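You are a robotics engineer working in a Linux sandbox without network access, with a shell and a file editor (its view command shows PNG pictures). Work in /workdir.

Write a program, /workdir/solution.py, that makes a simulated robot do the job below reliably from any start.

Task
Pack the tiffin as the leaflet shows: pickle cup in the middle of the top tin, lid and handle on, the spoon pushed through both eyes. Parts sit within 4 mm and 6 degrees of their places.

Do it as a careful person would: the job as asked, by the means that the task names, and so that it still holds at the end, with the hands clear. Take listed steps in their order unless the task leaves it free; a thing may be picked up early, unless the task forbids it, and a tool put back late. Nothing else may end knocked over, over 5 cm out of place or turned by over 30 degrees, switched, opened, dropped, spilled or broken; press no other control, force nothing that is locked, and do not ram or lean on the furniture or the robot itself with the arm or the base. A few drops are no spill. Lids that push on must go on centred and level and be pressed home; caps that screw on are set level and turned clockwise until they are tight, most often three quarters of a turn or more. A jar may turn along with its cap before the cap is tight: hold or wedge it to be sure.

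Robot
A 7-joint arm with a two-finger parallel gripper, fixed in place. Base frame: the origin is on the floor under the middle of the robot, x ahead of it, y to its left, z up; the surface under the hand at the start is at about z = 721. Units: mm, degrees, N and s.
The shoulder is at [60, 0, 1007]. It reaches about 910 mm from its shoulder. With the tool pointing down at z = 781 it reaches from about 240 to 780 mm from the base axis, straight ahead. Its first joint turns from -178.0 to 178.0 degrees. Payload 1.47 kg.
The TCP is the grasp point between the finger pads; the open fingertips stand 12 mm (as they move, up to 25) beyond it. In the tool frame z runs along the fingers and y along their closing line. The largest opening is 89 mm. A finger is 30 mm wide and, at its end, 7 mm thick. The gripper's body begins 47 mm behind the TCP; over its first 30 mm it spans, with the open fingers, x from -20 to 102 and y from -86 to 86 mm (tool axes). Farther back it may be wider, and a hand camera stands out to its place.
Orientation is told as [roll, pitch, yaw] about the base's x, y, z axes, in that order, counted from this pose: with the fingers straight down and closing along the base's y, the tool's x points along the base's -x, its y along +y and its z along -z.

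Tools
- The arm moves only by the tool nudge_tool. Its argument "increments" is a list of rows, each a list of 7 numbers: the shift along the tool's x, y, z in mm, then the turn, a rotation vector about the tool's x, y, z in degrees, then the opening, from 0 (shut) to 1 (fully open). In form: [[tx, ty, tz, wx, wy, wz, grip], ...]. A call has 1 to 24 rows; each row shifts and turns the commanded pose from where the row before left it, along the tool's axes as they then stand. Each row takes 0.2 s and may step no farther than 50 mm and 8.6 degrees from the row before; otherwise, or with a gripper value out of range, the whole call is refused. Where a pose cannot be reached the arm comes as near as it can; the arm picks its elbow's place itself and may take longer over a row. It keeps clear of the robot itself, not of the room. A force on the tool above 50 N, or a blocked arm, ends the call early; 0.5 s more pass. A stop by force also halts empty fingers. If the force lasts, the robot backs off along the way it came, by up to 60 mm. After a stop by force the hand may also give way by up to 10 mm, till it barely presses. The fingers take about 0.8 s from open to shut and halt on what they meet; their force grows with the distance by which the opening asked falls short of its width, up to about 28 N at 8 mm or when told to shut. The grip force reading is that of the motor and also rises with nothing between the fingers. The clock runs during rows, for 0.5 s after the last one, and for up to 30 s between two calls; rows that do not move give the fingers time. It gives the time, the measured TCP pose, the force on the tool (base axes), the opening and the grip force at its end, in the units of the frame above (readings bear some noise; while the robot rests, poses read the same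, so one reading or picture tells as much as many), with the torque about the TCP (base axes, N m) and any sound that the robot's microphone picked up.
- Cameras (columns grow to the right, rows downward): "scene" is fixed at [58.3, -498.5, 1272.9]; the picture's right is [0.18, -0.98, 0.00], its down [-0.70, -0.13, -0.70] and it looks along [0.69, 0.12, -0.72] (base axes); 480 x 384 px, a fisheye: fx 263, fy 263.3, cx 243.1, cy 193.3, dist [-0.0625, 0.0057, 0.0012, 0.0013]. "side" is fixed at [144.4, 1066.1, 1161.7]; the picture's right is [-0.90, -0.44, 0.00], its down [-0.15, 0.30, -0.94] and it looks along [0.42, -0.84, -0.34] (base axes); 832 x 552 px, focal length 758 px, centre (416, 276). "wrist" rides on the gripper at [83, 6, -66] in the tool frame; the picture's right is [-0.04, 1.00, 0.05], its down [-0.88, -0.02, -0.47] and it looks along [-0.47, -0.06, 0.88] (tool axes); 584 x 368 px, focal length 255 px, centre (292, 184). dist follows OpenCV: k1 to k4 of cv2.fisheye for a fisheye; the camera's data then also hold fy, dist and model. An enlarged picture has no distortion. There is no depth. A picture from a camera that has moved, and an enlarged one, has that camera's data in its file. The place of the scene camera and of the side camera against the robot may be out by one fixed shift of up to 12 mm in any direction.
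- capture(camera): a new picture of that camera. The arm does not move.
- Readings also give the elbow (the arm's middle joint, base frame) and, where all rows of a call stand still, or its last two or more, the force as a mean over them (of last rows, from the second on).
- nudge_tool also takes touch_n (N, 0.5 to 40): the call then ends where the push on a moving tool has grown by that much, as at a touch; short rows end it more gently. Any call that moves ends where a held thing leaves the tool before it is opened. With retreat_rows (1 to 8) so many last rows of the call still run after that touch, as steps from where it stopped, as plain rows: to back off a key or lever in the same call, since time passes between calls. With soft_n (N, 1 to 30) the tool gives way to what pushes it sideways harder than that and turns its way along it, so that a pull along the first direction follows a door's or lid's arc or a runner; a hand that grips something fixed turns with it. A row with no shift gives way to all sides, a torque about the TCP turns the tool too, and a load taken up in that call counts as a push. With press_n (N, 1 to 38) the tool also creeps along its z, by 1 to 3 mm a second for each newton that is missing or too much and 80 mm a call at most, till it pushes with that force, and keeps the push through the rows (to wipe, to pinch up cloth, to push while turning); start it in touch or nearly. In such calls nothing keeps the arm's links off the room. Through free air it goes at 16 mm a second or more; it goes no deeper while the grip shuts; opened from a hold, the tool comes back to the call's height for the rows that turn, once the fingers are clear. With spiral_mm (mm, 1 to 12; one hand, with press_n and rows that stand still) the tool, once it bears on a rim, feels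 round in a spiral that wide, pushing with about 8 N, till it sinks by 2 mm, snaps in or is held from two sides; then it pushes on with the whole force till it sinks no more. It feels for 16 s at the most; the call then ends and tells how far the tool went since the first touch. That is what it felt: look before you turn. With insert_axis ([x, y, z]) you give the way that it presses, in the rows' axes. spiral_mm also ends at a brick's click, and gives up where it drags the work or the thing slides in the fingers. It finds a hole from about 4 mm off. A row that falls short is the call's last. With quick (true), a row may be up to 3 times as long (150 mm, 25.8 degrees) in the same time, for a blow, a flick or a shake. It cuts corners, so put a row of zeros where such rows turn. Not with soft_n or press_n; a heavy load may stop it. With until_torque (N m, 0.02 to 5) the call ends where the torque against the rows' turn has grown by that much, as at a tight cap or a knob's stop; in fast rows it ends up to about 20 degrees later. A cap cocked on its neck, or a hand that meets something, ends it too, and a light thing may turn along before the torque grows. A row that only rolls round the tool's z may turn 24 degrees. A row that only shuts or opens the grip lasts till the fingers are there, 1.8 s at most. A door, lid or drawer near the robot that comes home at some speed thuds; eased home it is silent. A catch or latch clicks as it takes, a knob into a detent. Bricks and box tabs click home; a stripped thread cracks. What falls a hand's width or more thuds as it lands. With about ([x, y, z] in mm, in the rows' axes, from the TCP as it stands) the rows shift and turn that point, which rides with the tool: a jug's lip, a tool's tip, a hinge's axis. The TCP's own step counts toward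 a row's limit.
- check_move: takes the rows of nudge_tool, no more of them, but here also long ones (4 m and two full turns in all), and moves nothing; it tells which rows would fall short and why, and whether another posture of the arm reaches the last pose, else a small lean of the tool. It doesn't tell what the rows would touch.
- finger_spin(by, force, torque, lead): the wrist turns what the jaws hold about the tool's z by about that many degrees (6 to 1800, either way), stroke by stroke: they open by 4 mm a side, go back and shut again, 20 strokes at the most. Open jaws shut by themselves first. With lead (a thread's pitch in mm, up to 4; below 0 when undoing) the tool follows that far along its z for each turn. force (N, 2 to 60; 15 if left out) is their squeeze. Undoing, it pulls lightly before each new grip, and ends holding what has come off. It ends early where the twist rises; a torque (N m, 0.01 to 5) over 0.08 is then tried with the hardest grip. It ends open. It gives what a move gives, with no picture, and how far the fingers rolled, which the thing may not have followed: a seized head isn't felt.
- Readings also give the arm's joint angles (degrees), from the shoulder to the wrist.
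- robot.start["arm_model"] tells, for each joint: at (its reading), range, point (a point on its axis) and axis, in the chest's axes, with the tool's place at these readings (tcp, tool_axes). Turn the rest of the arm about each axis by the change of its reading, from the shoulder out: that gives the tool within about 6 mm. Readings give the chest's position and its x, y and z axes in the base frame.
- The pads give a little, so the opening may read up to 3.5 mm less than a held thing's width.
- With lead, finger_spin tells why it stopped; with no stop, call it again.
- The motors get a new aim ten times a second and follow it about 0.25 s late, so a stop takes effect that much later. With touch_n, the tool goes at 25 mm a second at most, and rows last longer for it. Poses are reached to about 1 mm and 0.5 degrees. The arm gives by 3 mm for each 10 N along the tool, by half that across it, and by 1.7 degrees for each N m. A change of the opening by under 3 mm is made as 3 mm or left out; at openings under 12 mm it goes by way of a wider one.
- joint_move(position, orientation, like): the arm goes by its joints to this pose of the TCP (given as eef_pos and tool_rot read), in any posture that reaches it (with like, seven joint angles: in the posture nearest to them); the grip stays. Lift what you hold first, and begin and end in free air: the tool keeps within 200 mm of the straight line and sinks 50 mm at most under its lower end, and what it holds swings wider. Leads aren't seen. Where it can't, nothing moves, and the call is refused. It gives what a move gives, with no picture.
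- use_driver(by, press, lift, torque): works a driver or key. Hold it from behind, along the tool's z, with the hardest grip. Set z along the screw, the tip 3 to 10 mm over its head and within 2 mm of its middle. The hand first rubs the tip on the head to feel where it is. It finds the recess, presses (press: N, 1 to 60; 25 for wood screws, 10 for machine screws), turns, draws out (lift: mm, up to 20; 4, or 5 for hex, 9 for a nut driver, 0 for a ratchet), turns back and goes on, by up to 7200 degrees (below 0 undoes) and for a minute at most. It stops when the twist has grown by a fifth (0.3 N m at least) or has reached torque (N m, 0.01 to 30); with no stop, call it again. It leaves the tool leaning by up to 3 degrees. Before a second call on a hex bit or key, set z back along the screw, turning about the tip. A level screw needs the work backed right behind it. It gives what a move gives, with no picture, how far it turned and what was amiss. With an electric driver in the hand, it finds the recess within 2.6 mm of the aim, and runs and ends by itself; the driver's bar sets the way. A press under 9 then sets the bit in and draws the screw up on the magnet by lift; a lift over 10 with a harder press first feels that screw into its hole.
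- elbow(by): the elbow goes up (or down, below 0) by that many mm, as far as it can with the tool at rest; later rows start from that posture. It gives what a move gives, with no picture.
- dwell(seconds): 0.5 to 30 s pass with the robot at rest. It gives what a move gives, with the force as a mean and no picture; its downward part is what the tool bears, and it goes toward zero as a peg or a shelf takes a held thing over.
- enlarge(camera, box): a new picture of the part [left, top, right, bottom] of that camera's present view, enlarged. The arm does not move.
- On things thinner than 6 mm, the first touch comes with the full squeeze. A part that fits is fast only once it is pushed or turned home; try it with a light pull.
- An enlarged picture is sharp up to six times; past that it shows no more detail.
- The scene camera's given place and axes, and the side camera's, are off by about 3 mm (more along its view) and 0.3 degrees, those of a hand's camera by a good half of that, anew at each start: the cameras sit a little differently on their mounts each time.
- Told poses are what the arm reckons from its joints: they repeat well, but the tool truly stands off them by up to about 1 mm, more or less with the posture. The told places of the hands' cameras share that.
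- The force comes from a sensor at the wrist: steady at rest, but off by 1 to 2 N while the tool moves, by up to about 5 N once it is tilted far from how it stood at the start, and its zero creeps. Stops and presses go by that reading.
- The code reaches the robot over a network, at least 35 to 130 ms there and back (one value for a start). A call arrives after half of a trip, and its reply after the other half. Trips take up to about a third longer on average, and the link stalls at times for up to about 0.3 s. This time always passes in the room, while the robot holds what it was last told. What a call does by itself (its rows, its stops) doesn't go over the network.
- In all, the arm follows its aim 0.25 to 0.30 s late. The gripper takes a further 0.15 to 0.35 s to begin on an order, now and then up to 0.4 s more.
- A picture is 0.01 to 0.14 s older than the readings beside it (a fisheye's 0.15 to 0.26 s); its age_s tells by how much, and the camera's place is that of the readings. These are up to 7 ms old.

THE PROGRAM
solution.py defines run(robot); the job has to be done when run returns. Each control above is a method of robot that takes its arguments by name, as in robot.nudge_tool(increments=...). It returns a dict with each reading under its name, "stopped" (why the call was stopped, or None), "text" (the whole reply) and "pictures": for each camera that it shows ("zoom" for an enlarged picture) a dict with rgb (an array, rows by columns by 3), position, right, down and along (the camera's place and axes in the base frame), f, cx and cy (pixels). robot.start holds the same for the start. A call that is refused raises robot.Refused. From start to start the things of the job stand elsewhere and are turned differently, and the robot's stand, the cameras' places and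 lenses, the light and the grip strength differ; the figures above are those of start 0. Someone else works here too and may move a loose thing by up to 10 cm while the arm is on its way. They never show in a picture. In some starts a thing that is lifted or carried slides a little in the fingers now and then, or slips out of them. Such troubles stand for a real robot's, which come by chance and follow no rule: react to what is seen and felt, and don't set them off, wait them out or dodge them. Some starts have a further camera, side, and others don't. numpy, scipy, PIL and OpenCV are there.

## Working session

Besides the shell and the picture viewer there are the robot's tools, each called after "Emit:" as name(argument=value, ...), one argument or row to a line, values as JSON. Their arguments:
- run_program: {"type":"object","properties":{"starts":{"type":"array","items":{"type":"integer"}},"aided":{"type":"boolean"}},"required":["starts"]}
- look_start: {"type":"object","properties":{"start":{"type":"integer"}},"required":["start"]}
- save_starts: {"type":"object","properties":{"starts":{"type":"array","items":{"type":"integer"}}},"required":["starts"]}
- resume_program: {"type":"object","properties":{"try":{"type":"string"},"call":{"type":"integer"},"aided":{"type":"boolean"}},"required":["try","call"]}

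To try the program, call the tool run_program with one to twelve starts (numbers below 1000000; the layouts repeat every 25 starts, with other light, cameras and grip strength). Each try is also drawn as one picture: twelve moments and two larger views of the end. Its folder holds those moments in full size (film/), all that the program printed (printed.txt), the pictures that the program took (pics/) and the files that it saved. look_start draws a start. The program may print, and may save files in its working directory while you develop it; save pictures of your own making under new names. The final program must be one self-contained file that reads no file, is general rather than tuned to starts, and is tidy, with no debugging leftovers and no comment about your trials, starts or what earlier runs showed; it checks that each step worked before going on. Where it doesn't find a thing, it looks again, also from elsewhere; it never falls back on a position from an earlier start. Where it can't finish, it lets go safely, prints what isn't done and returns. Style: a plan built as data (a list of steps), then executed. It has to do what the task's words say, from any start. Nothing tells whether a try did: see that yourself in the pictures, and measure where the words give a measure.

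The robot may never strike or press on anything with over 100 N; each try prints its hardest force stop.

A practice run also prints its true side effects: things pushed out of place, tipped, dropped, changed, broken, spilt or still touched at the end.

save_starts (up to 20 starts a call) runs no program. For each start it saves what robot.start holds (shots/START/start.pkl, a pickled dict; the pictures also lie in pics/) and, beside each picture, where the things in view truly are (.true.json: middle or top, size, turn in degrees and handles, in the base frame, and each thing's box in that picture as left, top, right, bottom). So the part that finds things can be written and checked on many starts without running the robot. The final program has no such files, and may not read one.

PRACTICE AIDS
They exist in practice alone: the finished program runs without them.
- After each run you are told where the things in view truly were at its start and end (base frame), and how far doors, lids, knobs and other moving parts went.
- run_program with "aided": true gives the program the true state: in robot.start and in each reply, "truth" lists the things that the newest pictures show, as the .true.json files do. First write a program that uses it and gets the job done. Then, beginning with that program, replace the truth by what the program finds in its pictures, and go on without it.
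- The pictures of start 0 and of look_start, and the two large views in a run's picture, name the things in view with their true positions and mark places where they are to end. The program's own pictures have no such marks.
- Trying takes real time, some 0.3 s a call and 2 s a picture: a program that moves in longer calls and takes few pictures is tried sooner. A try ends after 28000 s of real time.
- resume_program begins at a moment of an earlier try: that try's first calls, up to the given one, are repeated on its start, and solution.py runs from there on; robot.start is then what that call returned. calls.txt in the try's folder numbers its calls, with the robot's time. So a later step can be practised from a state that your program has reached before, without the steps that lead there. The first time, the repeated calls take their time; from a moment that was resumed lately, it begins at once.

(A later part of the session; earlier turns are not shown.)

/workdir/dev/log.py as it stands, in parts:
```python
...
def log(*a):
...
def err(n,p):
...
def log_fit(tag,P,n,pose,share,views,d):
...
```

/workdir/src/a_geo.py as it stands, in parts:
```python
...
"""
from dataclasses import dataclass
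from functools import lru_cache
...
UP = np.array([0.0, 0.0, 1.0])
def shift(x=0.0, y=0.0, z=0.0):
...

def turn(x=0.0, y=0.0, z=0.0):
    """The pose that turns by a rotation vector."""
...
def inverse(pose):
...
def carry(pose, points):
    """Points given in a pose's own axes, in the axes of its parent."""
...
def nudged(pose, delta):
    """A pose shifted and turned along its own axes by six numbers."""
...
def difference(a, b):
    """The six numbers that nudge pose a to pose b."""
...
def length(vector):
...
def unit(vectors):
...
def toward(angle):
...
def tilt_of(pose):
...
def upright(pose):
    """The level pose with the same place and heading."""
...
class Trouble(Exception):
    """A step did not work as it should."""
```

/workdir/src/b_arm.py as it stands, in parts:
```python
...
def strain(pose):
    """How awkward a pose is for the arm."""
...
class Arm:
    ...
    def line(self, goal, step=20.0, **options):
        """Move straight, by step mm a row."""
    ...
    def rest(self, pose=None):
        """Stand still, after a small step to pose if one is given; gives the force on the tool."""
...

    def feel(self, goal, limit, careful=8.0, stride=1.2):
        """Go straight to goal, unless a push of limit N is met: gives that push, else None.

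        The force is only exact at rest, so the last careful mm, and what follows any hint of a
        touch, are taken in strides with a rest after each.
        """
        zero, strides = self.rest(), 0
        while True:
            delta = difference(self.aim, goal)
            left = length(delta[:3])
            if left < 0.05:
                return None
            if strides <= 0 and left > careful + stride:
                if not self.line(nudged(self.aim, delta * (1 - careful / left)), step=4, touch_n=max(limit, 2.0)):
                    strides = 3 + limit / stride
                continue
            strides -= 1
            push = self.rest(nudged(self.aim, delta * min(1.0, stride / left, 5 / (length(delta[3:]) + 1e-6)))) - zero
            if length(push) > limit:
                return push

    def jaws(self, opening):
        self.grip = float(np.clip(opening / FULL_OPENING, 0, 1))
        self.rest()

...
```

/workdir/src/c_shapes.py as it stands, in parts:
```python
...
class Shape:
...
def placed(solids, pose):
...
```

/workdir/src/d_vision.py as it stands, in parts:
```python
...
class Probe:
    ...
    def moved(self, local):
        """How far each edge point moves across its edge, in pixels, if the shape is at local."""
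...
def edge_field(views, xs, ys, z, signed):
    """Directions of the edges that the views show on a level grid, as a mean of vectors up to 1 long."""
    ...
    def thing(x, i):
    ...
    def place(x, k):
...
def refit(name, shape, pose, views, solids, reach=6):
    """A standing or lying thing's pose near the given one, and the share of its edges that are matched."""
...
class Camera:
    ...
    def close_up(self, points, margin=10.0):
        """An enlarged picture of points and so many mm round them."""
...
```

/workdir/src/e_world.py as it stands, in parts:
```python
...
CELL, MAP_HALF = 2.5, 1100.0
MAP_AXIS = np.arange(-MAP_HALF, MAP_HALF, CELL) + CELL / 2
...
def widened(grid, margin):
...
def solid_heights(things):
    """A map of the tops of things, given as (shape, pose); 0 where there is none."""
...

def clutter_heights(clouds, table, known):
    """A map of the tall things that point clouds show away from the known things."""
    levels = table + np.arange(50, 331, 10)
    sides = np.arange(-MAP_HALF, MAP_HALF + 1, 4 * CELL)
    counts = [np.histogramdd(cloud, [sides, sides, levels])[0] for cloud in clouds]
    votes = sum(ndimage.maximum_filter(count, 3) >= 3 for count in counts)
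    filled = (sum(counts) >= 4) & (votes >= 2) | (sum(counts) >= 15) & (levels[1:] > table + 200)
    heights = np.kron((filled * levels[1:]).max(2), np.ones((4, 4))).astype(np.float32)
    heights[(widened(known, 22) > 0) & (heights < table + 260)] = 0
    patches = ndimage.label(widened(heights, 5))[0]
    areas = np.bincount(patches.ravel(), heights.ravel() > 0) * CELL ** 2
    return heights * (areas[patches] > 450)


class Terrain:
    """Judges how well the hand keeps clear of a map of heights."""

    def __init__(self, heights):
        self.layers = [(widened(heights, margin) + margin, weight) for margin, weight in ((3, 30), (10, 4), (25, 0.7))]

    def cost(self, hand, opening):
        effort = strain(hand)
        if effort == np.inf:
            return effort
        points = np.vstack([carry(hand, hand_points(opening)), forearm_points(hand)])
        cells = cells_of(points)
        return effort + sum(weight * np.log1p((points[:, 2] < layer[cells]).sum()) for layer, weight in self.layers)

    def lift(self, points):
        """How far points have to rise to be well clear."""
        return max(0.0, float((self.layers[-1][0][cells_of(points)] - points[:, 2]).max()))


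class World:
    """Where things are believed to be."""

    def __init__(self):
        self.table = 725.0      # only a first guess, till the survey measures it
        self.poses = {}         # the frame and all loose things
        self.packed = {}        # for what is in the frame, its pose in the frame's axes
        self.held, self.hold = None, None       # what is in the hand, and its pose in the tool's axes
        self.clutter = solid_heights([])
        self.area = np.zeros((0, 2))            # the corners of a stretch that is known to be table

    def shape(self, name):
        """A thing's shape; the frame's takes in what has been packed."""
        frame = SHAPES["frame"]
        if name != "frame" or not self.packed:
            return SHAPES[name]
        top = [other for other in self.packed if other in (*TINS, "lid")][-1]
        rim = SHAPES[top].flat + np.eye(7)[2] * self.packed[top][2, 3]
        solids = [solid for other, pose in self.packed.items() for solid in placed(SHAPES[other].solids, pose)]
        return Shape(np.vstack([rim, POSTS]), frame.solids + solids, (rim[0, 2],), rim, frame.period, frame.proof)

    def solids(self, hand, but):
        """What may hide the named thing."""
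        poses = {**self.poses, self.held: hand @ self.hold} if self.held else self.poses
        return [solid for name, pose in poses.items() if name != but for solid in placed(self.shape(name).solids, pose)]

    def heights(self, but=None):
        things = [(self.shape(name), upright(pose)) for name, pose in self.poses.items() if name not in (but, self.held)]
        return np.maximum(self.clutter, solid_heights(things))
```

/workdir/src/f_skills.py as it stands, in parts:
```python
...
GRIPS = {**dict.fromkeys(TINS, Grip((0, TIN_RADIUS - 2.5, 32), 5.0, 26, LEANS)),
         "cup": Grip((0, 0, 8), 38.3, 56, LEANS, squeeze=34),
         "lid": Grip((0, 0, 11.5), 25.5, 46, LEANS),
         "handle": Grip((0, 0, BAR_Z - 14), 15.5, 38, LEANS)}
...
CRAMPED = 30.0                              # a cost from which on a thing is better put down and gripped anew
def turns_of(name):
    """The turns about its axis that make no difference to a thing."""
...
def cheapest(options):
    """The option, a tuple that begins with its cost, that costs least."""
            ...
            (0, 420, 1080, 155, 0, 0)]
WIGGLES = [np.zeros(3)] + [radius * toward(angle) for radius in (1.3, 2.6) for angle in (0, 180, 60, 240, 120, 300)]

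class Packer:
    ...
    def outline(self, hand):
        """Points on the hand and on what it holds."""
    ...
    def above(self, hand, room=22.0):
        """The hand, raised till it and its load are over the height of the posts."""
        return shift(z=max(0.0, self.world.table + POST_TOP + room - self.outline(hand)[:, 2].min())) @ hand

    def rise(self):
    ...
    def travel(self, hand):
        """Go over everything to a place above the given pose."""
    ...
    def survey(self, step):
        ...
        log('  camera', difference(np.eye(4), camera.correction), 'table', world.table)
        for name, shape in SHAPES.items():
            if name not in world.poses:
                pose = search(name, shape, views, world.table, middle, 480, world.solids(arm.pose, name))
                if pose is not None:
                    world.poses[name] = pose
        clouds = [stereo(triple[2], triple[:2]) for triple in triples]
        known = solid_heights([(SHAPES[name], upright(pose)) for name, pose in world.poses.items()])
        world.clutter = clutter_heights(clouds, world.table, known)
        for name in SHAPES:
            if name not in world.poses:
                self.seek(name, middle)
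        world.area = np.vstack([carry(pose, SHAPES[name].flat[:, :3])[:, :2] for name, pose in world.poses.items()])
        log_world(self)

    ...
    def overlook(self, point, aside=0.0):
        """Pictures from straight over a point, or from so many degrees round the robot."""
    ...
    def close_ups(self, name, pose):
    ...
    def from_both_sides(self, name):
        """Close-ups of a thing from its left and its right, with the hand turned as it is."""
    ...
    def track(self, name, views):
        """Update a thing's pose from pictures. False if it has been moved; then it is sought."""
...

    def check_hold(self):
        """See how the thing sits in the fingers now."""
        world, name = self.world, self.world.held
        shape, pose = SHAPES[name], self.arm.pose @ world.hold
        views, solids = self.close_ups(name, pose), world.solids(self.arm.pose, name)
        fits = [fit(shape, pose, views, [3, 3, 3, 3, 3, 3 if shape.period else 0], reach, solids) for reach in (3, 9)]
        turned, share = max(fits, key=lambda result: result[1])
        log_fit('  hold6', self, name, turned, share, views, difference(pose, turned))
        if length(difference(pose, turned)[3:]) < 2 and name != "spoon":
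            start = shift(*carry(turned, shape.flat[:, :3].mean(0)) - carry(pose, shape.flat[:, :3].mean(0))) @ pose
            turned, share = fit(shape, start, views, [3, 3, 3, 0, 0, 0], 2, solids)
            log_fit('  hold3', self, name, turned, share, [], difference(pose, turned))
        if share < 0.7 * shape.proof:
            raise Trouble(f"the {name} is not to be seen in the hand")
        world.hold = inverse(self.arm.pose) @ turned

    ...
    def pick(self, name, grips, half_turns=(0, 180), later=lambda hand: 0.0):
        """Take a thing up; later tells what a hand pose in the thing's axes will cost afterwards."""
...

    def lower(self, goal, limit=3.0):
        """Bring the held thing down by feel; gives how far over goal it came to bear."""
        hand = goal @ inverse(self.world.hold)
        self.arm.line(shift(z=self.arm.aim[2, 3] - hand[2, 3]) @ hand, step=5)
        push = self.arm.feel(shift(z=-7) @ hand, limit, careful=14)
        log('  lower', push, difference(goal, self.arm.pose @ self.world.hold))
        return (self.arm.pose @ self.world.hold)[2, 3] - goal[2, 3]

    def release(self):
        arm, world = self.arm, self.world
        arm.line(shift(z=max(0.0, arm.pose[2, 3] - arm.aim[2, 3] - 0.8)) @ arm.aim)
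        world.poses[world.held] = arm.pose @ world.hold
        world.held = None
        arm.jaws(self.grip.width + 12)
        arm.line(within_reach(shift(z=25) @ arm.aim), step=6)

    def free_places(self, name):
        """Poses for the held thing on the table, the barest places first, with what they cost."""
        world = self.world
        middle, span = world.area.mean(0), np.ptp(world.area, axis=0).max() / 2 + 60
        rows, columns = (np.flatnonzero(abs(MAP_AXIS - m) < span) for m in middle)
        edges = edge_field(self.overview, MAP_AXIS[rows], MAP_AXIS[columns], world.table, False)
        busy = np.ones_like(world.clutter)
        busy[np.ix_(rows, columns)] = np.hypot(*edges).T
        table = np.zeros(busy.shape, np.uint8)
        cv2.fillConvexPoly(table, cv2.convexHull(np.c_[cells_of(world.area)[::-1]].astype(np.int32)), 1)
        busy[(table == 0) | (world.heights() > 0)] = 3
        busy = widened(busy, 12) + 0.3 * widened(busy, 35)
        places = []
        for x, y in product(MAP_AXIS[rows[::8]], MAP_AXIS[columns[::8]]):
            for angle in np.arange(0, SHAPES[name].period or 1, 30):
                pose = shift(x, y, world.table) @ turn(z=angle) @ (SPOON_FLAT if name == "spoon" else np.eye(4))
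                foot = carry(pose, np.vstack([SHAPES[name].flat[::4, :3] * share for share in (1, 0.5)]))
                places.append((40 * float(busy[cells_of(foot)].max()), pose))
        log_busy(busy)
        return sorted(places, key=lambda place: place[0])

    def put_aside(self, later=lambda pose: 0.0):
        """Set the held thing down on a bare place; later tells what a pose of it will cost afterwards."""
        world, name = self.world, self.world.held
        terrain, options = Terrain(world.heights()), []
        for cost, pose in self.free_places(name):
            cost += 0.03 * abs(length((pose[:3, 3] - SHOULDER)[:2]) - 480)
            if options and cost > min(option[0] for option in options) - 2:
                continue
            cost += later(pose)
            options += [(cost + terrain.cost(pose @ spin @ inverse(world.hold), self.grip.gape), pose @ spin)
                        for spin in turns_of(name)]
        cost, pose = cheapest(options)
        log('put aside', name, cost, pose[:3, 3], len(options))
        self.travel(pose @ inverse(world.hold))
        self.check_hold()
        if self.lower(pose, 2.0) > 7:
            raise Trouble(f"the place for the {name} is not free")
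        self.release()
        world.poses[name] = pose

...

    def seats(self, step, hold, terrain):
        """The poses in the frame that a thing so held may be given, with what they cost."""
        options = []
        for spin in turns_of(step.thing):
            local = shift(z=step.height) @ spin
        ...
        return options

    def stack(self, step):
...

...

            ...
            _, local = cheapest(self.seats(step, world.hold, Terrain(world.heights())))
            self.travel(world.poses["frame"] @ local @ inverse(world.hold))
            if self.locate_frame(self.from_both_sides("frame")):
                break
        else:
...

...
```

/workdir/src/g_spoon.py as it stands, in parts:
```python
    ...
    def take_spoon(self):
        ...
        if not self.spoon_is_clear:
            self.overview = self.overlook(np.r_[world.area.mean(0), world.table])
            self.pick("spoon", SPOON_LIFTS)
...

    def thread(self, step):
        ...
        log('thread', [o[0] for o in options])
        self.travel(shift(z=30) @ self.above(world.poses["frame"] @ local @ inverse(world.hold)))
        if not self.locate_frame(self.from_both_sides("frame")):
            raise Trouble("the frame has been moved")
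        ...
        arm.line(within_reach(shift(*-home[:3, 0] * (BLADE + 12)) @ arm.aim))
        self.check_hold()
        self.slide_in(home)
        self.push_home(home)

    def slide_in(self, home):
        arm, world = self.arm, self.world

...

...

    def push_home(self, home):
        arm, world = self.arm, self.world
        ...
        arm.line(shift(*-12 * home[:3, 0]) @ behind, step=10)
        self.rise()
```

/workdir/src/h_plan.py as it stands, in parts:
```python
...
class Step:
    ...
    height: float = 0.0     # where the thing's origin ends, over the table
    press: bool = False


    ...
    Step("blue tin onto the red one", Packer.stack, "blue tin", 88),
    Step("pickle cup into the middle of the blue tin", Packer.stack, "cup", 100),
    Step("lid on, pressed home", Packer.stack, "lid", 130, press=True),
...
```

View /workdir/v/a.png

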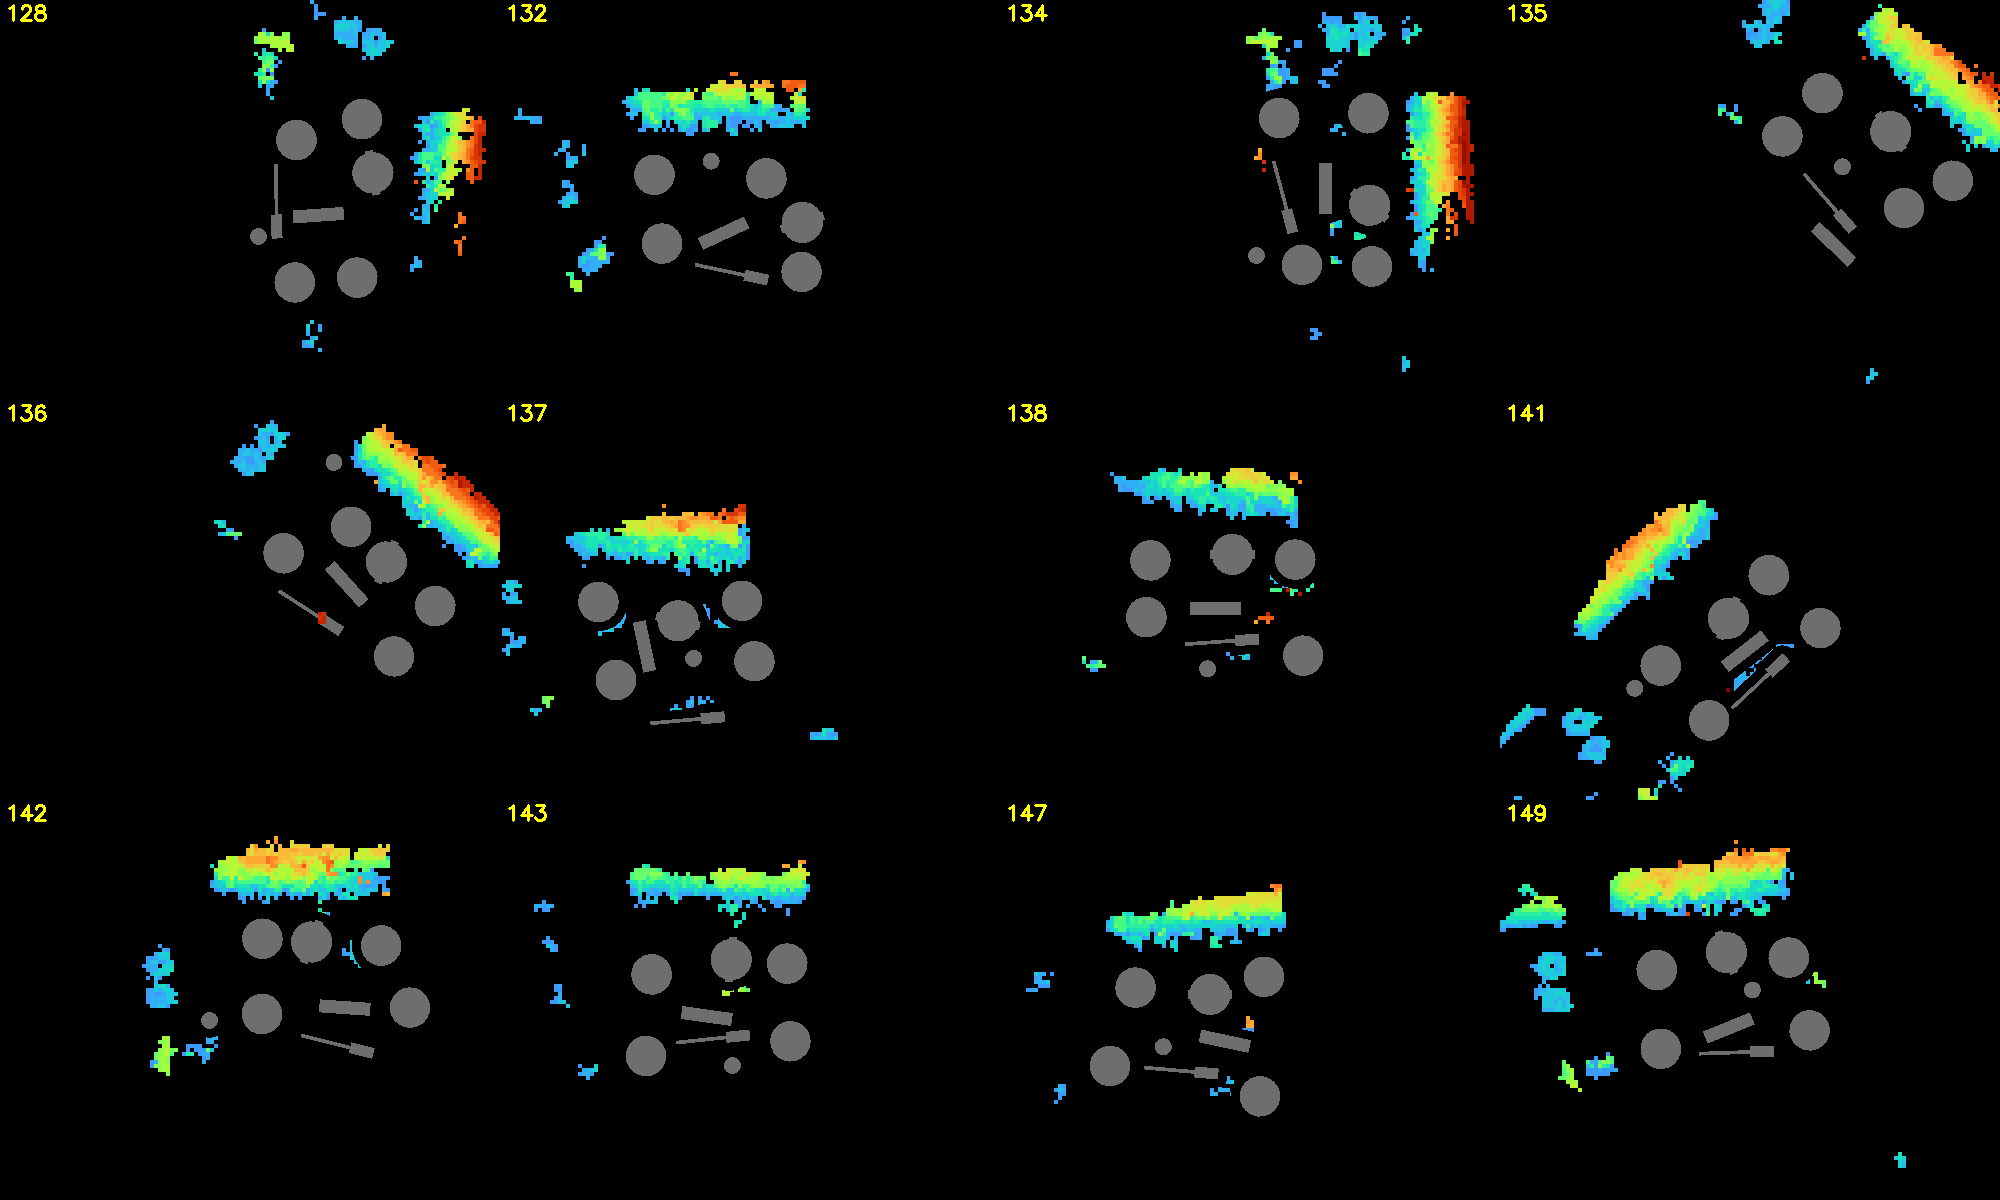

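```bash
cd /workdir && python3 - <<'E'
def sub(p,a,b):
    s=open(p).read(); assert s.count(a)==1,(p,a,s.count(a)); open(p,'w').write(s.replace(a,b))
def between(p,a,b,new):
    s=open(p).read(); i=s.index(a); j=s.index(b,i) if b else len(s); open(p,'w').write(s[:i]+new+s[j:])
open('dev/ed.py','w').write('''def sub(p,a,b):
    p='/workdir/src/'+p; s=open(p).read(); assert s.count(a)==1,(p,a,s.count(a)); open(p,'w').write(s.replace(a,b))
def between(p,a,b,new):
    p='/workdir/src/'+p; s=open(p).read(); i=s.index(a); j=s.index(b,i) if b else len(s); open(p,'w').write(s[:i]+new+s[j:])
''')
E
cd dev && python3 - <<'E'
from ed import *
between('e_world.py','def clutter_heights','class Terrain','''def spanned(grid):
    """A map that is 1 on and between the cells that are set."""
    hull = cv2.convexHull(cv2.findNonZero(grid))
    return cv2.fillConvexPoly(np.zeros_like(grid), hull, 1)


def clutter_heights(clouds, table, known):
    """A map of the tall things that point clouds show round the known ones, whose steel mirrors false points."""
    levels = table + np.arange(50, 331, 10)
    sides = np.arange(-MAP_HALF, MAP_HALF + 1, 4 * CELL)
    counts = [np.histogramdd(cloud, [sides, sides, levels])[0] for cloud in clouds]
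    votes = sum(ndimage.maximum_filter(count, 3) >= 3 for count in counts)
    filled = (sum(counts) >= 4) & (votes >= 2) | (sum(counts) >= 15) & (levels[1:] > table + 200)
    heights = np.kron((filled * levels[1:]).max(2), np.ones((4, 4))).astype(np.float32)
    heights[widened(known, 22) > 0] = 0
    patches = ndimage.label(widened(heights, 5))[0]
    outside = (heights > 0) & (widened(spanned(known), 30) == 0)
    return heights * (np.bincount(patches.ravel(), outside.ravel())[patches] * CELL ** 2 > 550)


''')
between('e_world.py','class World:',None,'''class World:
    """Where things are believed to be."""

    def __init__(self):
        self.table = 725.0                  # only a first guess, till the survey measures it
        self.poses = {}                     # the frame and all loose things
        self.packed = {}                    # for what is in the frame, its pose in the frame's axes
        self.held, self.hold = None, None   # what is in the hand, and its pose in the tool's axes
        self.clutter = solid_heights([])
        self.area = solid_heights([])       # a stretch that is known to be table

    @property
    def top(self):
        """The uppermost of the wide, round things in the frame."""
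        return (["frame"] + [name for name in self.packed if name in (*TINS, "lid")])[-1]

    def shape(self, name):
        """A thing's shape; the frame's takes in what has been packed."""
        frame = SHAPES["frame"]
        if name != "frame" or not self.packed:
            return SHAPES[name]
        rim = SHAPES[self.top].flat + np.pad(self.packed[self.top][:3, 3], (0, 4))
        solids = [solid for other, pose in self.packed.items() for solid in placed(SHAPES[other].solids, pose)]
        return Shape(np.vstack([rim, POSTS]), frame.solids + solids, (rim[0, 2],), rim, frame.period, frame.proof)

    def solids(self, hand, but):
        """What may hide the named thing."""
        poses = {**self.poses, self.held: hand @ self.hold} if self.held else self.poses
        return [solid for name, pose in poses.items() if name != but for solid in placed(self.shape(name).solids, pose)]

    def heights(self, but=None, hollow=False):
        """A map of all that stands about; with hollow, of the frame without its tins."""
        things = [(SHAPES[name] if hollow else self.shape(name), upright(pose))
                  for name, pose in self.poses.items() if name not in (but, self.held)]
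        return np.maximum(self.clutter, solid_heights(things))


''')
between('b_arm.py','    def feel(','    def jaws(','''    def feel(self, goal, limit, careful=8.0, stride=1.2):
        """Go straight from free air to goal, unless a push of limit N is met: gives that push, else None.

        The force is only exact at rest, so the last careful mm, and what follows any hint of a
        touch, are taken in strides with a rest after each. A stride also makes up for the arm's drift.
        """
        back = difference(goal, self.aim)
        whole = left = length(back[:3])
        zero, push, strides = self.rest(), np.zeros(3), 0
        while left > 0:
            if length(push) < 0.4:
                self.aim = self.pose
            if strides <= 0 and left > careful + stride:
                if not self.line(nudged(goal, back * careful / whole), step=4, touch_n=max(limit, 2.0)):
                    strides = 3 + limit / stride
                left = round(length(difference(goal, self.aim)[:3]), 3)
                continue
            strides, left = strides - 1, max(0.0, left - stride)
            push = self.rest(nudged(goal, back * left / whole)) - zero
            if length(push) > limit:
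                return push
        return None

''')
F='f_skills.py'
sub(F,'''        return shift(z=max(0.0, self.world.table + POST_TOP + room - self.outline(hand)[:, 2].min())) @ hand''',
'''        level = self.world.table + self.world.shape("frame").top + room
        return shift(z=max(0.0, level - self.outline(hand)[:, 2].min())) @ hand''')
sub(F,"are over the height of the posts.","are higher than the tiffin.")
sub(F,'''        self.rise()
        goal, terrain''','''        self.rise()
        self.arm.aim = self.arm.pose
        goal, terrain''')
sub(F,'''        world.area = np.vstack([carry(pose, SHAPES[name].flat[:, :3])[:, :2] for name, pose in world.poses.items()])
''','')
sub(F,'''        world.clutter = clutter_heights(clouds, world.table, known)
''','''        world.clutter, world.area = clutter_heights(clouds, world.table, known), spanned(known)
''')
sub(F,'''WIGGLES = [np.zeros(3)] + [radius * toward(angle) for radius in (1.3, 2.6) for angle in (0, 180, 60, 240, 120, 300)]''',
'''WIGGLES = [radius * toward(angle)[:2] for radius in (1.5, 3) for angle in (0, 180, 60, 240, 120, 300)]''')
between(F,'    def check_hold','        fits = [','''    def check_hold(self):
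        """See how the thing sits in the fingers now."""
        world, name = self.world, self.world.held
        shape, pose = SHAPES[name], self.arm.pose @ world.hold
        views, solids = self.close_ups(name, pose), world.solids(self.arm.pose, name)
''')
between(F,'    def lower(','    def release','''    def advance(self, goal, way, limit, beyond=7.0, **options):
        """Bring the held thing to goal along way, by feel; gives how far short it stops, and the push met."""
        arm, hand = self.arm, goal @ inverse(self.world.hold)
        arm.line(shift(*way * ((arm.aim - hand)[:3, 3] @ way)) @ hand, step=5)
        push = arm.feel(shift(*way * beyond) @ hand, limit, **options)
        log('  advance', push, (arm.pose - hand)[:3, 3])
        return (hand - arm.pose)[:3, 3] @ way, push

    def ease_in(self, goal, axes, slack, limit, **options):
        """Advance along the first of three axes; where the thing catches, back off and try a little aside."""
        way, offset = axes[0], np.zeros(3)
        guesses = iter(WIGGLES)
        for _ in WIGGLES:
            short, push = self.advance(shift(*offset) @ goal, way, limit, **options)
            if push is None or short < slack:
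                return shift(*offset) @ goal
            self.arm.line(shift(*-4 * way) @ self.arm.pose, step=3)
            self.check_hold()
            aside = push - (push @ way) * way
            offset = offset + unit(aside) if length(aside) > 0.25 * length(push) else next(guesses) @ axes[1:]
        raise Trouble(f"the {self.world.held} does not go into its place")

''')
sub(F,'''        arm.line(shift(z=max(0.0, arm.pose[2, 3] - arm.aim[2, 3] - 0.8)) @ arm.aim)
''','''        arm.line(shift(z=-0.8) @ arm.pose)
''')
between(F,'        middle, span = world.area.mean(0)','        busy = widened(busy, 12)','''        rows, columns = (np.flatnonzero(world.area.any(axis)) for axis in (1, 0))
        edges = edge_field(self.overview, MAP_AXIS[rows], MAP_AXIS[columns], world.table, False)
        busy = np.ones_like(world.clutter)
        busy[np.ix_(rows, columns)] = np.hypot(*edges).T
        busy[(world.area == 0) | (world.heights() > 0)] = 3
''')
sub(F,'''        if self.lower(pose, 2.0) > 7:''','''        if self.advance(pose, -UP, 2.0, careful=14)[0] > 7:''')
between(F,'    def seats(',None,'''    def seat_of(self, step):
        """A thing's place: over what it rests on, drawn toward the frame's axis by a part of their play."""
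        world = self.world
        below = np.zeros(2) if step.thing == "handle" else world.packed.get(world.top, np.eye(4))[:2, 3]
        return world.poses["frame"] @ shift(*unit(below) * max(0.0, length(below) - 0.4), step.height)

    def best_turn(self, step, hold, terrain):
        """What it costs to seat a thing so held, and the turn about the frame's axis to give it."""
        options = []
        for spin in turns_of(step.thing):
            hand = self.seat_of(step) @ spin @ inverse(hold)
            entry = strain(shift(z=POST_TOP + 6 - step.height) @ hand)
            cost = terrain.cost(hand, GRIPS[step.thing].gape) + 0.3 * entry + 2 * CRAMPED * (tilt_of(hand) > step.lean)
            options.append((cost, spin))
        return min(options, key=lambda option: option[0])

    def stack(self, step):
        """Take a thing and seat it in the frame."""
        world, name = self.world, step.thing

        def seating(hand):
            return min(self.best_turn(step, inverse(hand), terrain)[0], 1.5 * CRAMPED)

        for may_regrip in (True, False):
            terrain = Terrain(world.heights(but=name, hollow=True))
            if not world.held:
                self.pick(name, [GRIPS[name]], later=seating)
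            log('  seating', seating(inverse(world.hold)))
            if may_regrip and seating(inverse(world.hold)) > CRAMPED:
                self.put_aside()
        for _ in range(3):
            _, spin = cheapest([self.best_turn(step, world.hold, Terrain(world.heights(hollow=True)))])
            self.travel(self.seat_of(step) @ spin @ inverse(world.hold))
            if self.locate_frame(self.from_both_sides("frame")):
                break
        else:
            raise Trouble("the frame does not stay in one place")
        self.seat(step, spin)
        self.release()
        self.confirm(step)

    def locate_frame(self, views):
        """Update the poses of the frame and of the top of its stack. False if it has been moved."""
        world = self.world
        if not self.track("frame", views):
            return False
        if world.packed:
            posts = replace(world.shape("frame"), edges=POSTS)
            pose, share = refit("frame", posts, world.poses["frame"], views, world.solids(views[-1].hand, "frame"), 3)
            log_fit('  posts', self, 'frame', pose, share, [], difference(world.poses["frame"], pose))
            world.poses["frame"] = pose
            self.locate_top(views, 3)
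        return True

    def locate_top(self, views, reach):
        world = self.world
        whole, frame = world.shape("frame"), world.poses["frame"]
        pose, share = fit(replace(whole, edges=whole.flat), frame, views, [1.5, 1.5, 0, 0, 0, 0], reach,
                          world.solids(views[-1].hand, "frame"))
        log_fit('  top', self, 'frame', pose, share, views if len(views) == 1 else [], (pose - frame)[:3, 3])
        if share > 0.5 and world.packed:
            world.packed[world.top] = inverse(frame) @ pose @ world.packed[world.top]
            log('    top is', err(world.top, frame @ world.packed[world.top]))
        elif share > 0.5:
            world.poses["frame"] = pose

    def seat(self, step, spin):
        """Lower the held thing past the tips of the posts, look again from close by, and set it in."""
        arm, world = self.arm, self.world
        axes = np.vstack([-UP, world.poses["frame"][:3, :2].T])
        arm.line(shift(z=POST_TOP + 6 - step.height) @ self.seat_of(step) @ spin @ inverse(world.hold), step=8)
        self.check_hold()
        goal = self.seat_of(step) @ spin
        if step.thing != "handle":
            self.ease_in(shift(z=POST_TOP - 12 - step.height) @ goal, axes, 0, 1.5, beyond=0, careful=20, stride=2)
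            self.ease_in(shift(z=16) @ goal, axes, 0, 2.0, beyond=0, careful=2)
            self.check_hold()
            self.locate_top([self.camera.close_up(carry(world.poses["frame"], world.shape("frame").flat[:, :3]))], 2)
            goal = self.seat_of(step) @ spin
        goal = self.ease_in(goal, axes, 4.6 if step.press else 1.8, 3.0, careful=40)
        if step.press:
            self.press()

    def press(self):
        """Push the held lid straight down till it sinks no more."""
        arm = self.arm
        zero, start, heights = arm.rest(), arm.pose[2, 3], []
        for _ in range(24):
            force = (arm.rest(shift(z=-1.5) @ arm.aim) - zero)[2]
            heights.append(arm.pose[2, 3])
            log('    press', force, start - heights[-1])
            home = len(heights) > 3 and start - heights[-1] > 1.8 and heights[-4] - heights[-1] < 0.4
            if force > 34 or home and force > 14:
                break

    def confirm(self, step):
        """See that a thing that was let go sits in its place."""
        world, name, shape = self.world, step.thing, SHAPES[step.thing]
        self.rise()
        views = self.from_both_sides("frame")
        solids = world.solids(self.arm.pose, name)
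        pose, share = fit(shape, world.poses[name], views, [3, 3, 3, 2, 2, 2 if shape.period else 0], 4, solids)
        local = inverse(world.poses["frame"]) @ pose
        log_fit('confirm', self, name, pose, share, views, np.r_[local[:3, 3] - step.height * UP, tilt_of(local)])
        if share < 0.8 * shape.proof:
            raise Trouble(f"the {name} is not to be seen in the frame")
        world.poses[name] = pose
        if length(local[:2, 3]) > 3.5 or abs(local[2, 3] - step.height) > 2.0 or tilt_of(local) > 4:
            raise Trouble(f"the {name} does not sit right")
        world.packed[name] = shift(*local[:2, 3], step.height)
        del world.poses[name]
''')
sub('a_geo.py','import dataclass','import dataclass, replace')
G='g_spoon.py'
sub(G,'''self.overlook(np.r_[world.area.mean(0), world.table])''','''self.overlook([*(MAP_AXIS[cells].mean() for cells in world.area.nonzero()), world.table])''')
between(G,'        self.travel(shift(z=30)','        if not self.locate','''        self.travel(world.poses["frame"] @ local @ inverse(world.hold))
''')
between(G,'    def slide_in','    def push_home','''    def gauge_tip(self, home):
        """Rest the spoon's tip on the nearer post for a moment, to learn how high it is."""
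        arm, world = self.arm, self.world
        lever = BLADE - 9
        on_post = home @ shift(-lever, 0, POST_TOP + BLADE_THICKNESS / 2 - EYE_Z)
        clear = shift(z=14) @ on_post @ inverse(world.hold)
        self.ease_in(shift(z=14) @ on_post @ shift(-25), np.vstack([-UP, home[:3, :2].T]), 0, 2.0, beyond=0, careful=2)
        self.check_hold()
        short, push = self.advance(on_post, -UP, 0.35, careful=30, stride=1.0)
        if push is None:
            raise Trouble("the spoon's tip does not meet the post")
        world.hold = world.hold @ turn(y=np.degrees(short / lever))
        arm.line(clear, step=8)
        arm.line(shift(*-25 * home[:3, 0]) @ clear, step=8)

    def slide_in(self, home):
        axes = home[:3, [0, 2, 1]].T
        for x, stride in ((-BLADE + 12, 1.5), (-26, 4.0), (-11, 1.5)):
            home = self.ease_in(home @ shift(x), axes, 0, 0.9, beyond=0, careful=200, stride=stride) @ shift(-x)

''')
sub(G,'''        self.check_hold()
        self.slide_in(home)''','''        self.gauge_tip(home)
        self.slide_in(home)''')
H='h_plan.py'
sub(H,'''    press: bool = False
''','''    lean: float = 45.0      # how far the hand may lean as it seats the thing
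    press: bool = False
''')
sub(H,'''"cup", 100),''','''"cup", 100, lean=10),''')
E
cd /workdir && cat > build.sh <<'E'
cat /workdir/src/*.py /workdir/dev/log.py > /workdir/solution.py; python3 -m pyflakes /workdir/solution.py 2>/dev/null | head; python3 -c "import ast;ast.parse(open('/workdir/solution.py').read())"
E
sh build.sh
```

```text
(no output)
```

Emit:
run_program(
  starts=[0],
  aided=true,
)

```text
start 0: the program ran to its end; ended at 548 s after 480 calls; force stops 0; side effects: none; picture: runs/017_start0/film.png
truly, at the start (base frame, mm): tiffin frame middle [535.0, 332.0, 809.0], turned -90.0 degrees; green tiffin tin middle [496.0, 540.0, 745.0], turned -20.0 degrees; red tiffin tin middle [602.0, 172.0, 745.0], turned -21.0 degrees; blue tiffin tin middle [647.0, 468.0, 745.0], turned -45.0 degrees; pickle cup middle [684.0, 337.0, 734.0], turned 84.0 degrees; tiffin lid middle [383.0, 184.0, 735.0], turned 161.0 degrees; tiffin handle middle [431.0, 429.0, 750.0], turned -94.0 degrees; locking spoon middle [369.0, 407.0, 739.0], turned -92.0 degrees; spoon rest middle [369.0, 395.0, 730.0], turned -92.0 degrees
truly, at the end (base frame, mm): tiffin frame middle [535.0, 332.0, 809.0], turned -90.0 degrees; green tiffin tin middle [536.0, 333.0, 749.0], turned 9.0 degrees; red tiffin tin middle [537.0, 334.0, 791.0], turned 61.0 degrees; blue tiffin tin middle [535.0, 333.0, 833.0], turned -65.0 degrees; pickle cup middle [535.0, 332.0, 834.0], turned 24.0 degrees; tiffin lid middle [383.0, 184.0, 735.0], turned 161.0 degrees; tiffin handle middle [431.0, 429.0, 750.0], turned -94.0 degrees; locking spoon middle [369.0, 407.0, 739.0], turned -92.0 degrees; leaflet middle [829.0, 365.0, 854.0], turned -98.0 degrees
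pickle cup into the middle of the blue tin: the cup is not to be seen in the frame
pickle cup into the middle of the blue tin: the cup is not to be seen
pickle cup into the middle of the blue tin: the cup is not to be seen
Not done: pickle cup into the middle of the blue tin; lid on, pressed home; handle over both posts; spoon through both eyes
```

```bash
cd /workdir && sed -n '/STEP green/,$p' runs/017_start0/log.txt | grep -v -E "glance|search|travel lift 0|seating|hold6|take: op|track [grb]" | cut -c1-150 | sed 's/  */ /g'
```

```text
[84 49s] STEP green tin into the frame
[84 49s] pick green tin cost 3.94 (0, 47.5, 32) [ 54.87 690.4 777.25 -5.13 -0. 0. ] 614.64
[106 112s] take: short by -0.65
[109 116s] hold3 green tin 0.98 [-0.21 -0.62 -0.5 0. -0. 0. ] err [ 1. 0.1 -1.4] -0.0 tilt 1 
[120 128s] track frame 0.84 [ 0.14 0.58 -0.41 0. 0. -0.13] err [ 1.3 0.8 -0.9] -0.5 tilt 0 f04.jpg
[122 129s] hold3 green tin 0.81 [-0.22 0.36 -0.16 -0. 0. -0. ] err [ 1. 0.3 -1.3] -0.0 tilt 1 
[133 144s] advance None [-0.56 0.1 0.03]
[139 158s] advance None [ 0.24 0.5 -0.87]
[140 158s] hold3 green tin 0.82 [-0.3 0.97 0.54 0. 0. -0. ] err [-0.2 0.8 -0.3] 0.0 tilt 1 
[141 158s] top frame 0.55 [-0.45 -0.26 0. ] err [ 0.9 0.6 -0.9] -0.5 tilt 0 f07.jpg
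[158 181s] advance [-0.63 -0.35 4.42] [0.16 0.16 0.17]
[171 194s] confirm green tin 0.96 [ 0.64 -1.84 0.03 0.65] err [ 1.7 1.2 -0.8] -0.0 tilt 0 f08.jpg
[171 194s] STEP red tin onto the green one
[171 194s] pick red tin cost 3.94 (0, 47.5, 32) [ 13.18 549.63 777.25 23.18 0. 0. ] 473.94
[192 224s] take: short by 0.45
[195 228s] hold3 red tin 0.94 [-0.15 -1.46 0.18 -0. -0. 0. ] err [ 1. -1.2 0.2] -0.0 tilt 0 
[206 240s] track frame 0.8 [ 0.18 0.14 -0.22 0. 0. -0.42] err [ 0.8 0.7 -1.1] -0.9 tilt 0 f12.jpg
[206 240s] posts frame 0.9 [ 0.04 -0.22 -0.03 0. 0. 0.28] err [ 1. 0.8 -1.1] -0.6 tilt 0 
[206 240s] top frame 0.93 [-0.24 -0.6 0. ] err [ 0.7 0.2 -1.1] -0.6 tilt 0 
[206 240s] top is err [ 1.6 0.8 -1.1] -0.0 tilt 0
[208 242s] hold3 red tin 0.96 [-0.24 0.12 -0.47 0. 0. -0. ] err [ 1.6 0.8 -0.4] -0.0 tilt 1 
[219 257s] advance None [0.19 0.16 0.65]
[225 269s] advance None [ 0.79 -0.34 -0.05]
[226 269s] hold3 red tin 0.93 [ 0.08 0.24 0.13 0. -0. 0. ] err [1.5 0.5 0.1] 0.0 tilt 0 
[227 269s] top frame 0.94 [-0.75 -0.19 0. ] err [ 0.2 0.6 -1.1] -0.6 tilt 0 f15.jpg
[227 269s] top is err [ 0.8 0.6 -1.1] -0.0 tilt 0
[243 291s] advance [-0.06 -0.17 3. ] [-0.09 0.99 0.58]
[256 303s] confirm red tin 0.99 [ 0.64 -0.03 0.24 0.47] err [ 1. 0.4 -0.9] -0.0 tilt 0 f16.jpg
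[256 303s] STEP blue tin onto the red one
[256 303s] pick blue tin cost 8.1 (0, 47.5, 32) [ 40.75 714.94 777.89 -49.25 3.03 -2.61] 628.04
[277 331s] take: short by 0.52
[280 335s] hold3 blue tin 0.91 [-0.79 -1.2 0.22 0. -0. 0. ] err [ 0.8 0.8 -0.5] 0.0 tilt 0 
[291 346s] track frame 0.78 [-0.02 -0.06 0.42 0. 0. 0.28] err [ 1. 0.8 -0.7] -0.3 tilt 0 f20.jpg
[291 346s] posts frame 0.76 [ 0.01 -0.14 0.1 0. 0. 0.05] err [ 1.2 0.8 -0.6] -0.3 tilt 0 
[291 346s] top frame 0.83 [-0.31 -0.07 0. ] err [ 0.9 0.7 -0.6] -0.3 tilt 0 
[291 346s] top is err [ 0.9 0.3 -0.6] 0.0 tilt 0
[293 348s] hold3 blue tin 0.91 [-0.08 0.33 -0.46 0. 0. -0. ] err [ 1.1 0.8 -0.2] 0.0 tilt 0 
[304 363s] advance None [-0.29 0.01 0.47]
[309 372s] advance None [0.41 0.21 0.17]
[310 372s] hold3 blue tin 0.98 [ 0.26 -0.04 0.1 -0. 0. -0. ] err [ 0.3 0.8 -0.6] -0.0 tilt 1 
[311 372s] top frame 0.88 [-0.24 0.02 0. ] err [ 0.9 0.8 -0.6] -0.3 tilt 0 f23.jpg
[311 372s] top is err [ 0.7 0.4 -0.6] 0.0 tilt 0
[328 395s] advance [-0.46 -0.23 5.09] [0.29 0.5 0.27]
[341 407s] confirm blue tin 0.97 [ 0.64 -0.4 0.14 0.5 ] err [ 1.6 0.4 -0.5] -0.0 tilt 0 f24.jpg
[341 407s] STEP pickle cup into the middle of the blue tin
[341 407s] pick cup cost 50.91 (0, 0, 8) [ 28.57 710.38 753.54 -111.43 -7.45 -2.92] 622.75
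[348 413s] track cup 0.99 [-0.82 -0.06 -0.15 0. 0. 0. ] err [ 1.6 0.5 -0.9] 0.0 tilt 0 f25.jpg
[352 424s] track cup 1.0 [-0.75 0.37 0.01 0. 0. 0. ] err [ 0.9 0.9 -0.9] 0.0 tilt 0 f26.jpg
[362 438s] take: short by -0.11
[365 442s] hold3 cup 0.95 [ 0.12 0.3 0.32 0. 0. -0. ] err [ 0.6 0.8 -0.7] 0.0 tilt 0 
[376 453s] track frame 0.84 [ 0.02 0.28 -0.3 0. 0. 0.04] err [ 0.9 0.8 -0.9] -0.3 tilt 0 f28.jpg
[376 453s] posts frame 0.9 [-0.1 -0.18 -0.08 0. 0. -0.05] err [ 1.1 0.7 -1. ] -0.3 tilt 0 
[376 453s] top frame 0.94 [-0.67 0.34 0. ] err [ 0.4 1. -1. ] -0.3 tilt 0 
[376 453s] top is err [ 0.8 0.7 -1. ] -0.0 tilt 0
[378 455s] hold3 cup 0.8 [ 0.43 -0.21 -0.15 0. 0. 0. ] err [ 0.6 -0. -1.4] 0.0 tilt 0 
[389 470s] advance None [-0.06 -0.09 -0.31]
[394 478s] advance None [ 0.04 -0.09 -0.51]
[395 478s] hold3 cup 0.96 [-0.55 0.56 0.37 0. 0. -0. ] err [ 1.2 0.8 -1.1] 0.0 tilt 1 
[396 478s] top frame 0.89 [-0.21 -0.13 0. ] err [ 0.9 0.6 -1. ] -0.3 tilt 0 f31.jpg
[396 478s] top is err [ 0.6 0.5 -1. ] -0.0 tilt 0
[413 501s] advance [-0.81 -0.99 4.55] [-0.52 -0.45 0.45]
[426 513s] confirm cup 0.0 [0.17 0.84 0.44 0.22] err [ 0.2 0.9 -0.5] 0.0 tilt 0 f32.jpg
[426 513s] TROUBLE the cup is not to be seen in the frame
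[426 513s] STEP pickle cup into the middle of the blue tin
[426 513s] pick cup cost 160.38 (0, 0, 8) [ 35. 580.17 852.58 -34.79 0.21 -0.07] 512.28
[433 517s] track cup 0.0 [-0. -0. 0. 0. -0. -0.] err [ 0.2 0.9 -0.5] 0.0 tilt 0 f33.jpg
[453 529s] TROUBLE the cup is not to be seen
[453 529s] STEP pickle cup into the middle of the blue tin
[453 529s] pick cup cost 160.38 (0, 0, 8) [ 35. 580.17 852.58 -34.79 0.21 -0.07] 512.28
[460 535s] track cup 0.0 [-0. -0. 0. 0. -0. -0.] err [ 0.2 0.9 -0.5] 0.0 tilt 0 f34.jpg
[480 547s] TROUBLE the cup is not to be seen
[480 547s] END cpu 51.64
```

```bash
cd /workdir/dev && python3 - <<'E'
from ed import *
F='f_skills.py'
sub('e_world.py','''        return [solid for name, pose in poses.items() if name != but for solid in placed(self.shape(name).solids, pose)]''',
'''        shape = SHAPES.get if but == "cup" else self.shape      # the tins are open to a look at the cup
        return [solid for name, pose in poses.items() if name != but for solid in placed(shape(name).solids, pose)]''')
between(F,'        if world.packed:\n            posts','    def locate_top','''        if world.packed:
            self.locate_posts(views)
            self.locate_top(views, 3)
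        return True

    def locate_posts(self, views):
        world = self.world
        posts = replace(world.shape("frame"), edges=POSTS)
        pose, share = refit("frame", posts, world.poses["frame"], views, world.solids(views[-1].hand, "frame"), 3)
        log_fit('  posts', self, 'frame', pose, share, [], difference(world.poses["frame"], pose))
        if share > posts.proof:
            world.poses["frame"] = pose

''')
sub(F,'''        solids = world.solids(self.arm.pose, name)
        pose, share = fit(shape, world.poses[name], views, [3, 3, 3, 2''','''        self.locate_posts(views)
        solids = world.solids(self.arm.pose, name)
        pose, share = fit(shape, world.poses[name], views, [3, 3, 3, 2''')
sub('b_arm.py','''            if length(push) > limit:
                return push
''','''            log('      stride', left, (self.pose - self.aim)[:3, 3], push)
            if length(push) > limit:
                return push
''')
E
sh ../build.sh
```

```text
(no output)
```

Emit:
run_program(
  starts=[0],
  aided=true,
)

```text
start 0: the program ran to its end; ended at 837 s after 692 calls; force stops 0; side effects: tiffin spoon is still touched; picture: runs/018_start0/film.png
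truly, at the start (base frame, mm): tiffin frame middle [535.0, 332.0, 809.0], turned -90.0 degrees; green tiffin tin middle [496.0, 540.0, 745.0], turned -20.0 degrees; red tiffin tin middle [602.0, 172.0, 745.0], turned -21.0 degrees; blue tiffin tin middle [647.0, 468.0, 745.0], turned -45.0 degrees; pickle cup middle [684.0, 337.0, 734.0], turned 84.0 degrees; tiffin lid middle [383.0, 184.0, 735.0], turned 161.0 degrees; tiffin handle middle [431.0, 429.0, 750.0], turned -94.0 degrees; locking spoon middle [369.0, 407.0, 739.0], turned -92.0 degrees; spoon rest middle [369.0, 395.0, 730.0], turned -92.0 degrees
truly, at the end (base frame, mm): tiffin frame middle [535.0, 332.0, 809.0], turned -90.0 degrees; green tiffin tin middle [536.0, 333.0, 749.0], turned 109.0 degrees; red tiffin tin middle [536.0, 333.0, 791.0], turned 69.0 degrees; blue tiffin tin middle [536.0, 332.0, 833.0], turned -65.0 degrees; pickle cup middle [538.0, 332.0, 834.0], turned 25.0 degrees; tiffin lid middle [537.0, 333.0, 865.0], turned -159.0 degrees; tiffin handle middle [535.0, 333.0, 907.0], turned -91.0 degrees; locking spoon middle [471.0, 183.0, 728.0], turned 180.0 degrees; spoon rest middle [369.0, 395.0, 730.0], turned -92.0 degrees; leaflet middle [829.0, 365.0, 854.0], turned -98.0 degrees
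handle over both posts: the handle is not to be seen in the hand
handle over both posts: the handle is not to be seen in the hand
spoon through both eyes: the place for the spoon is not free
```

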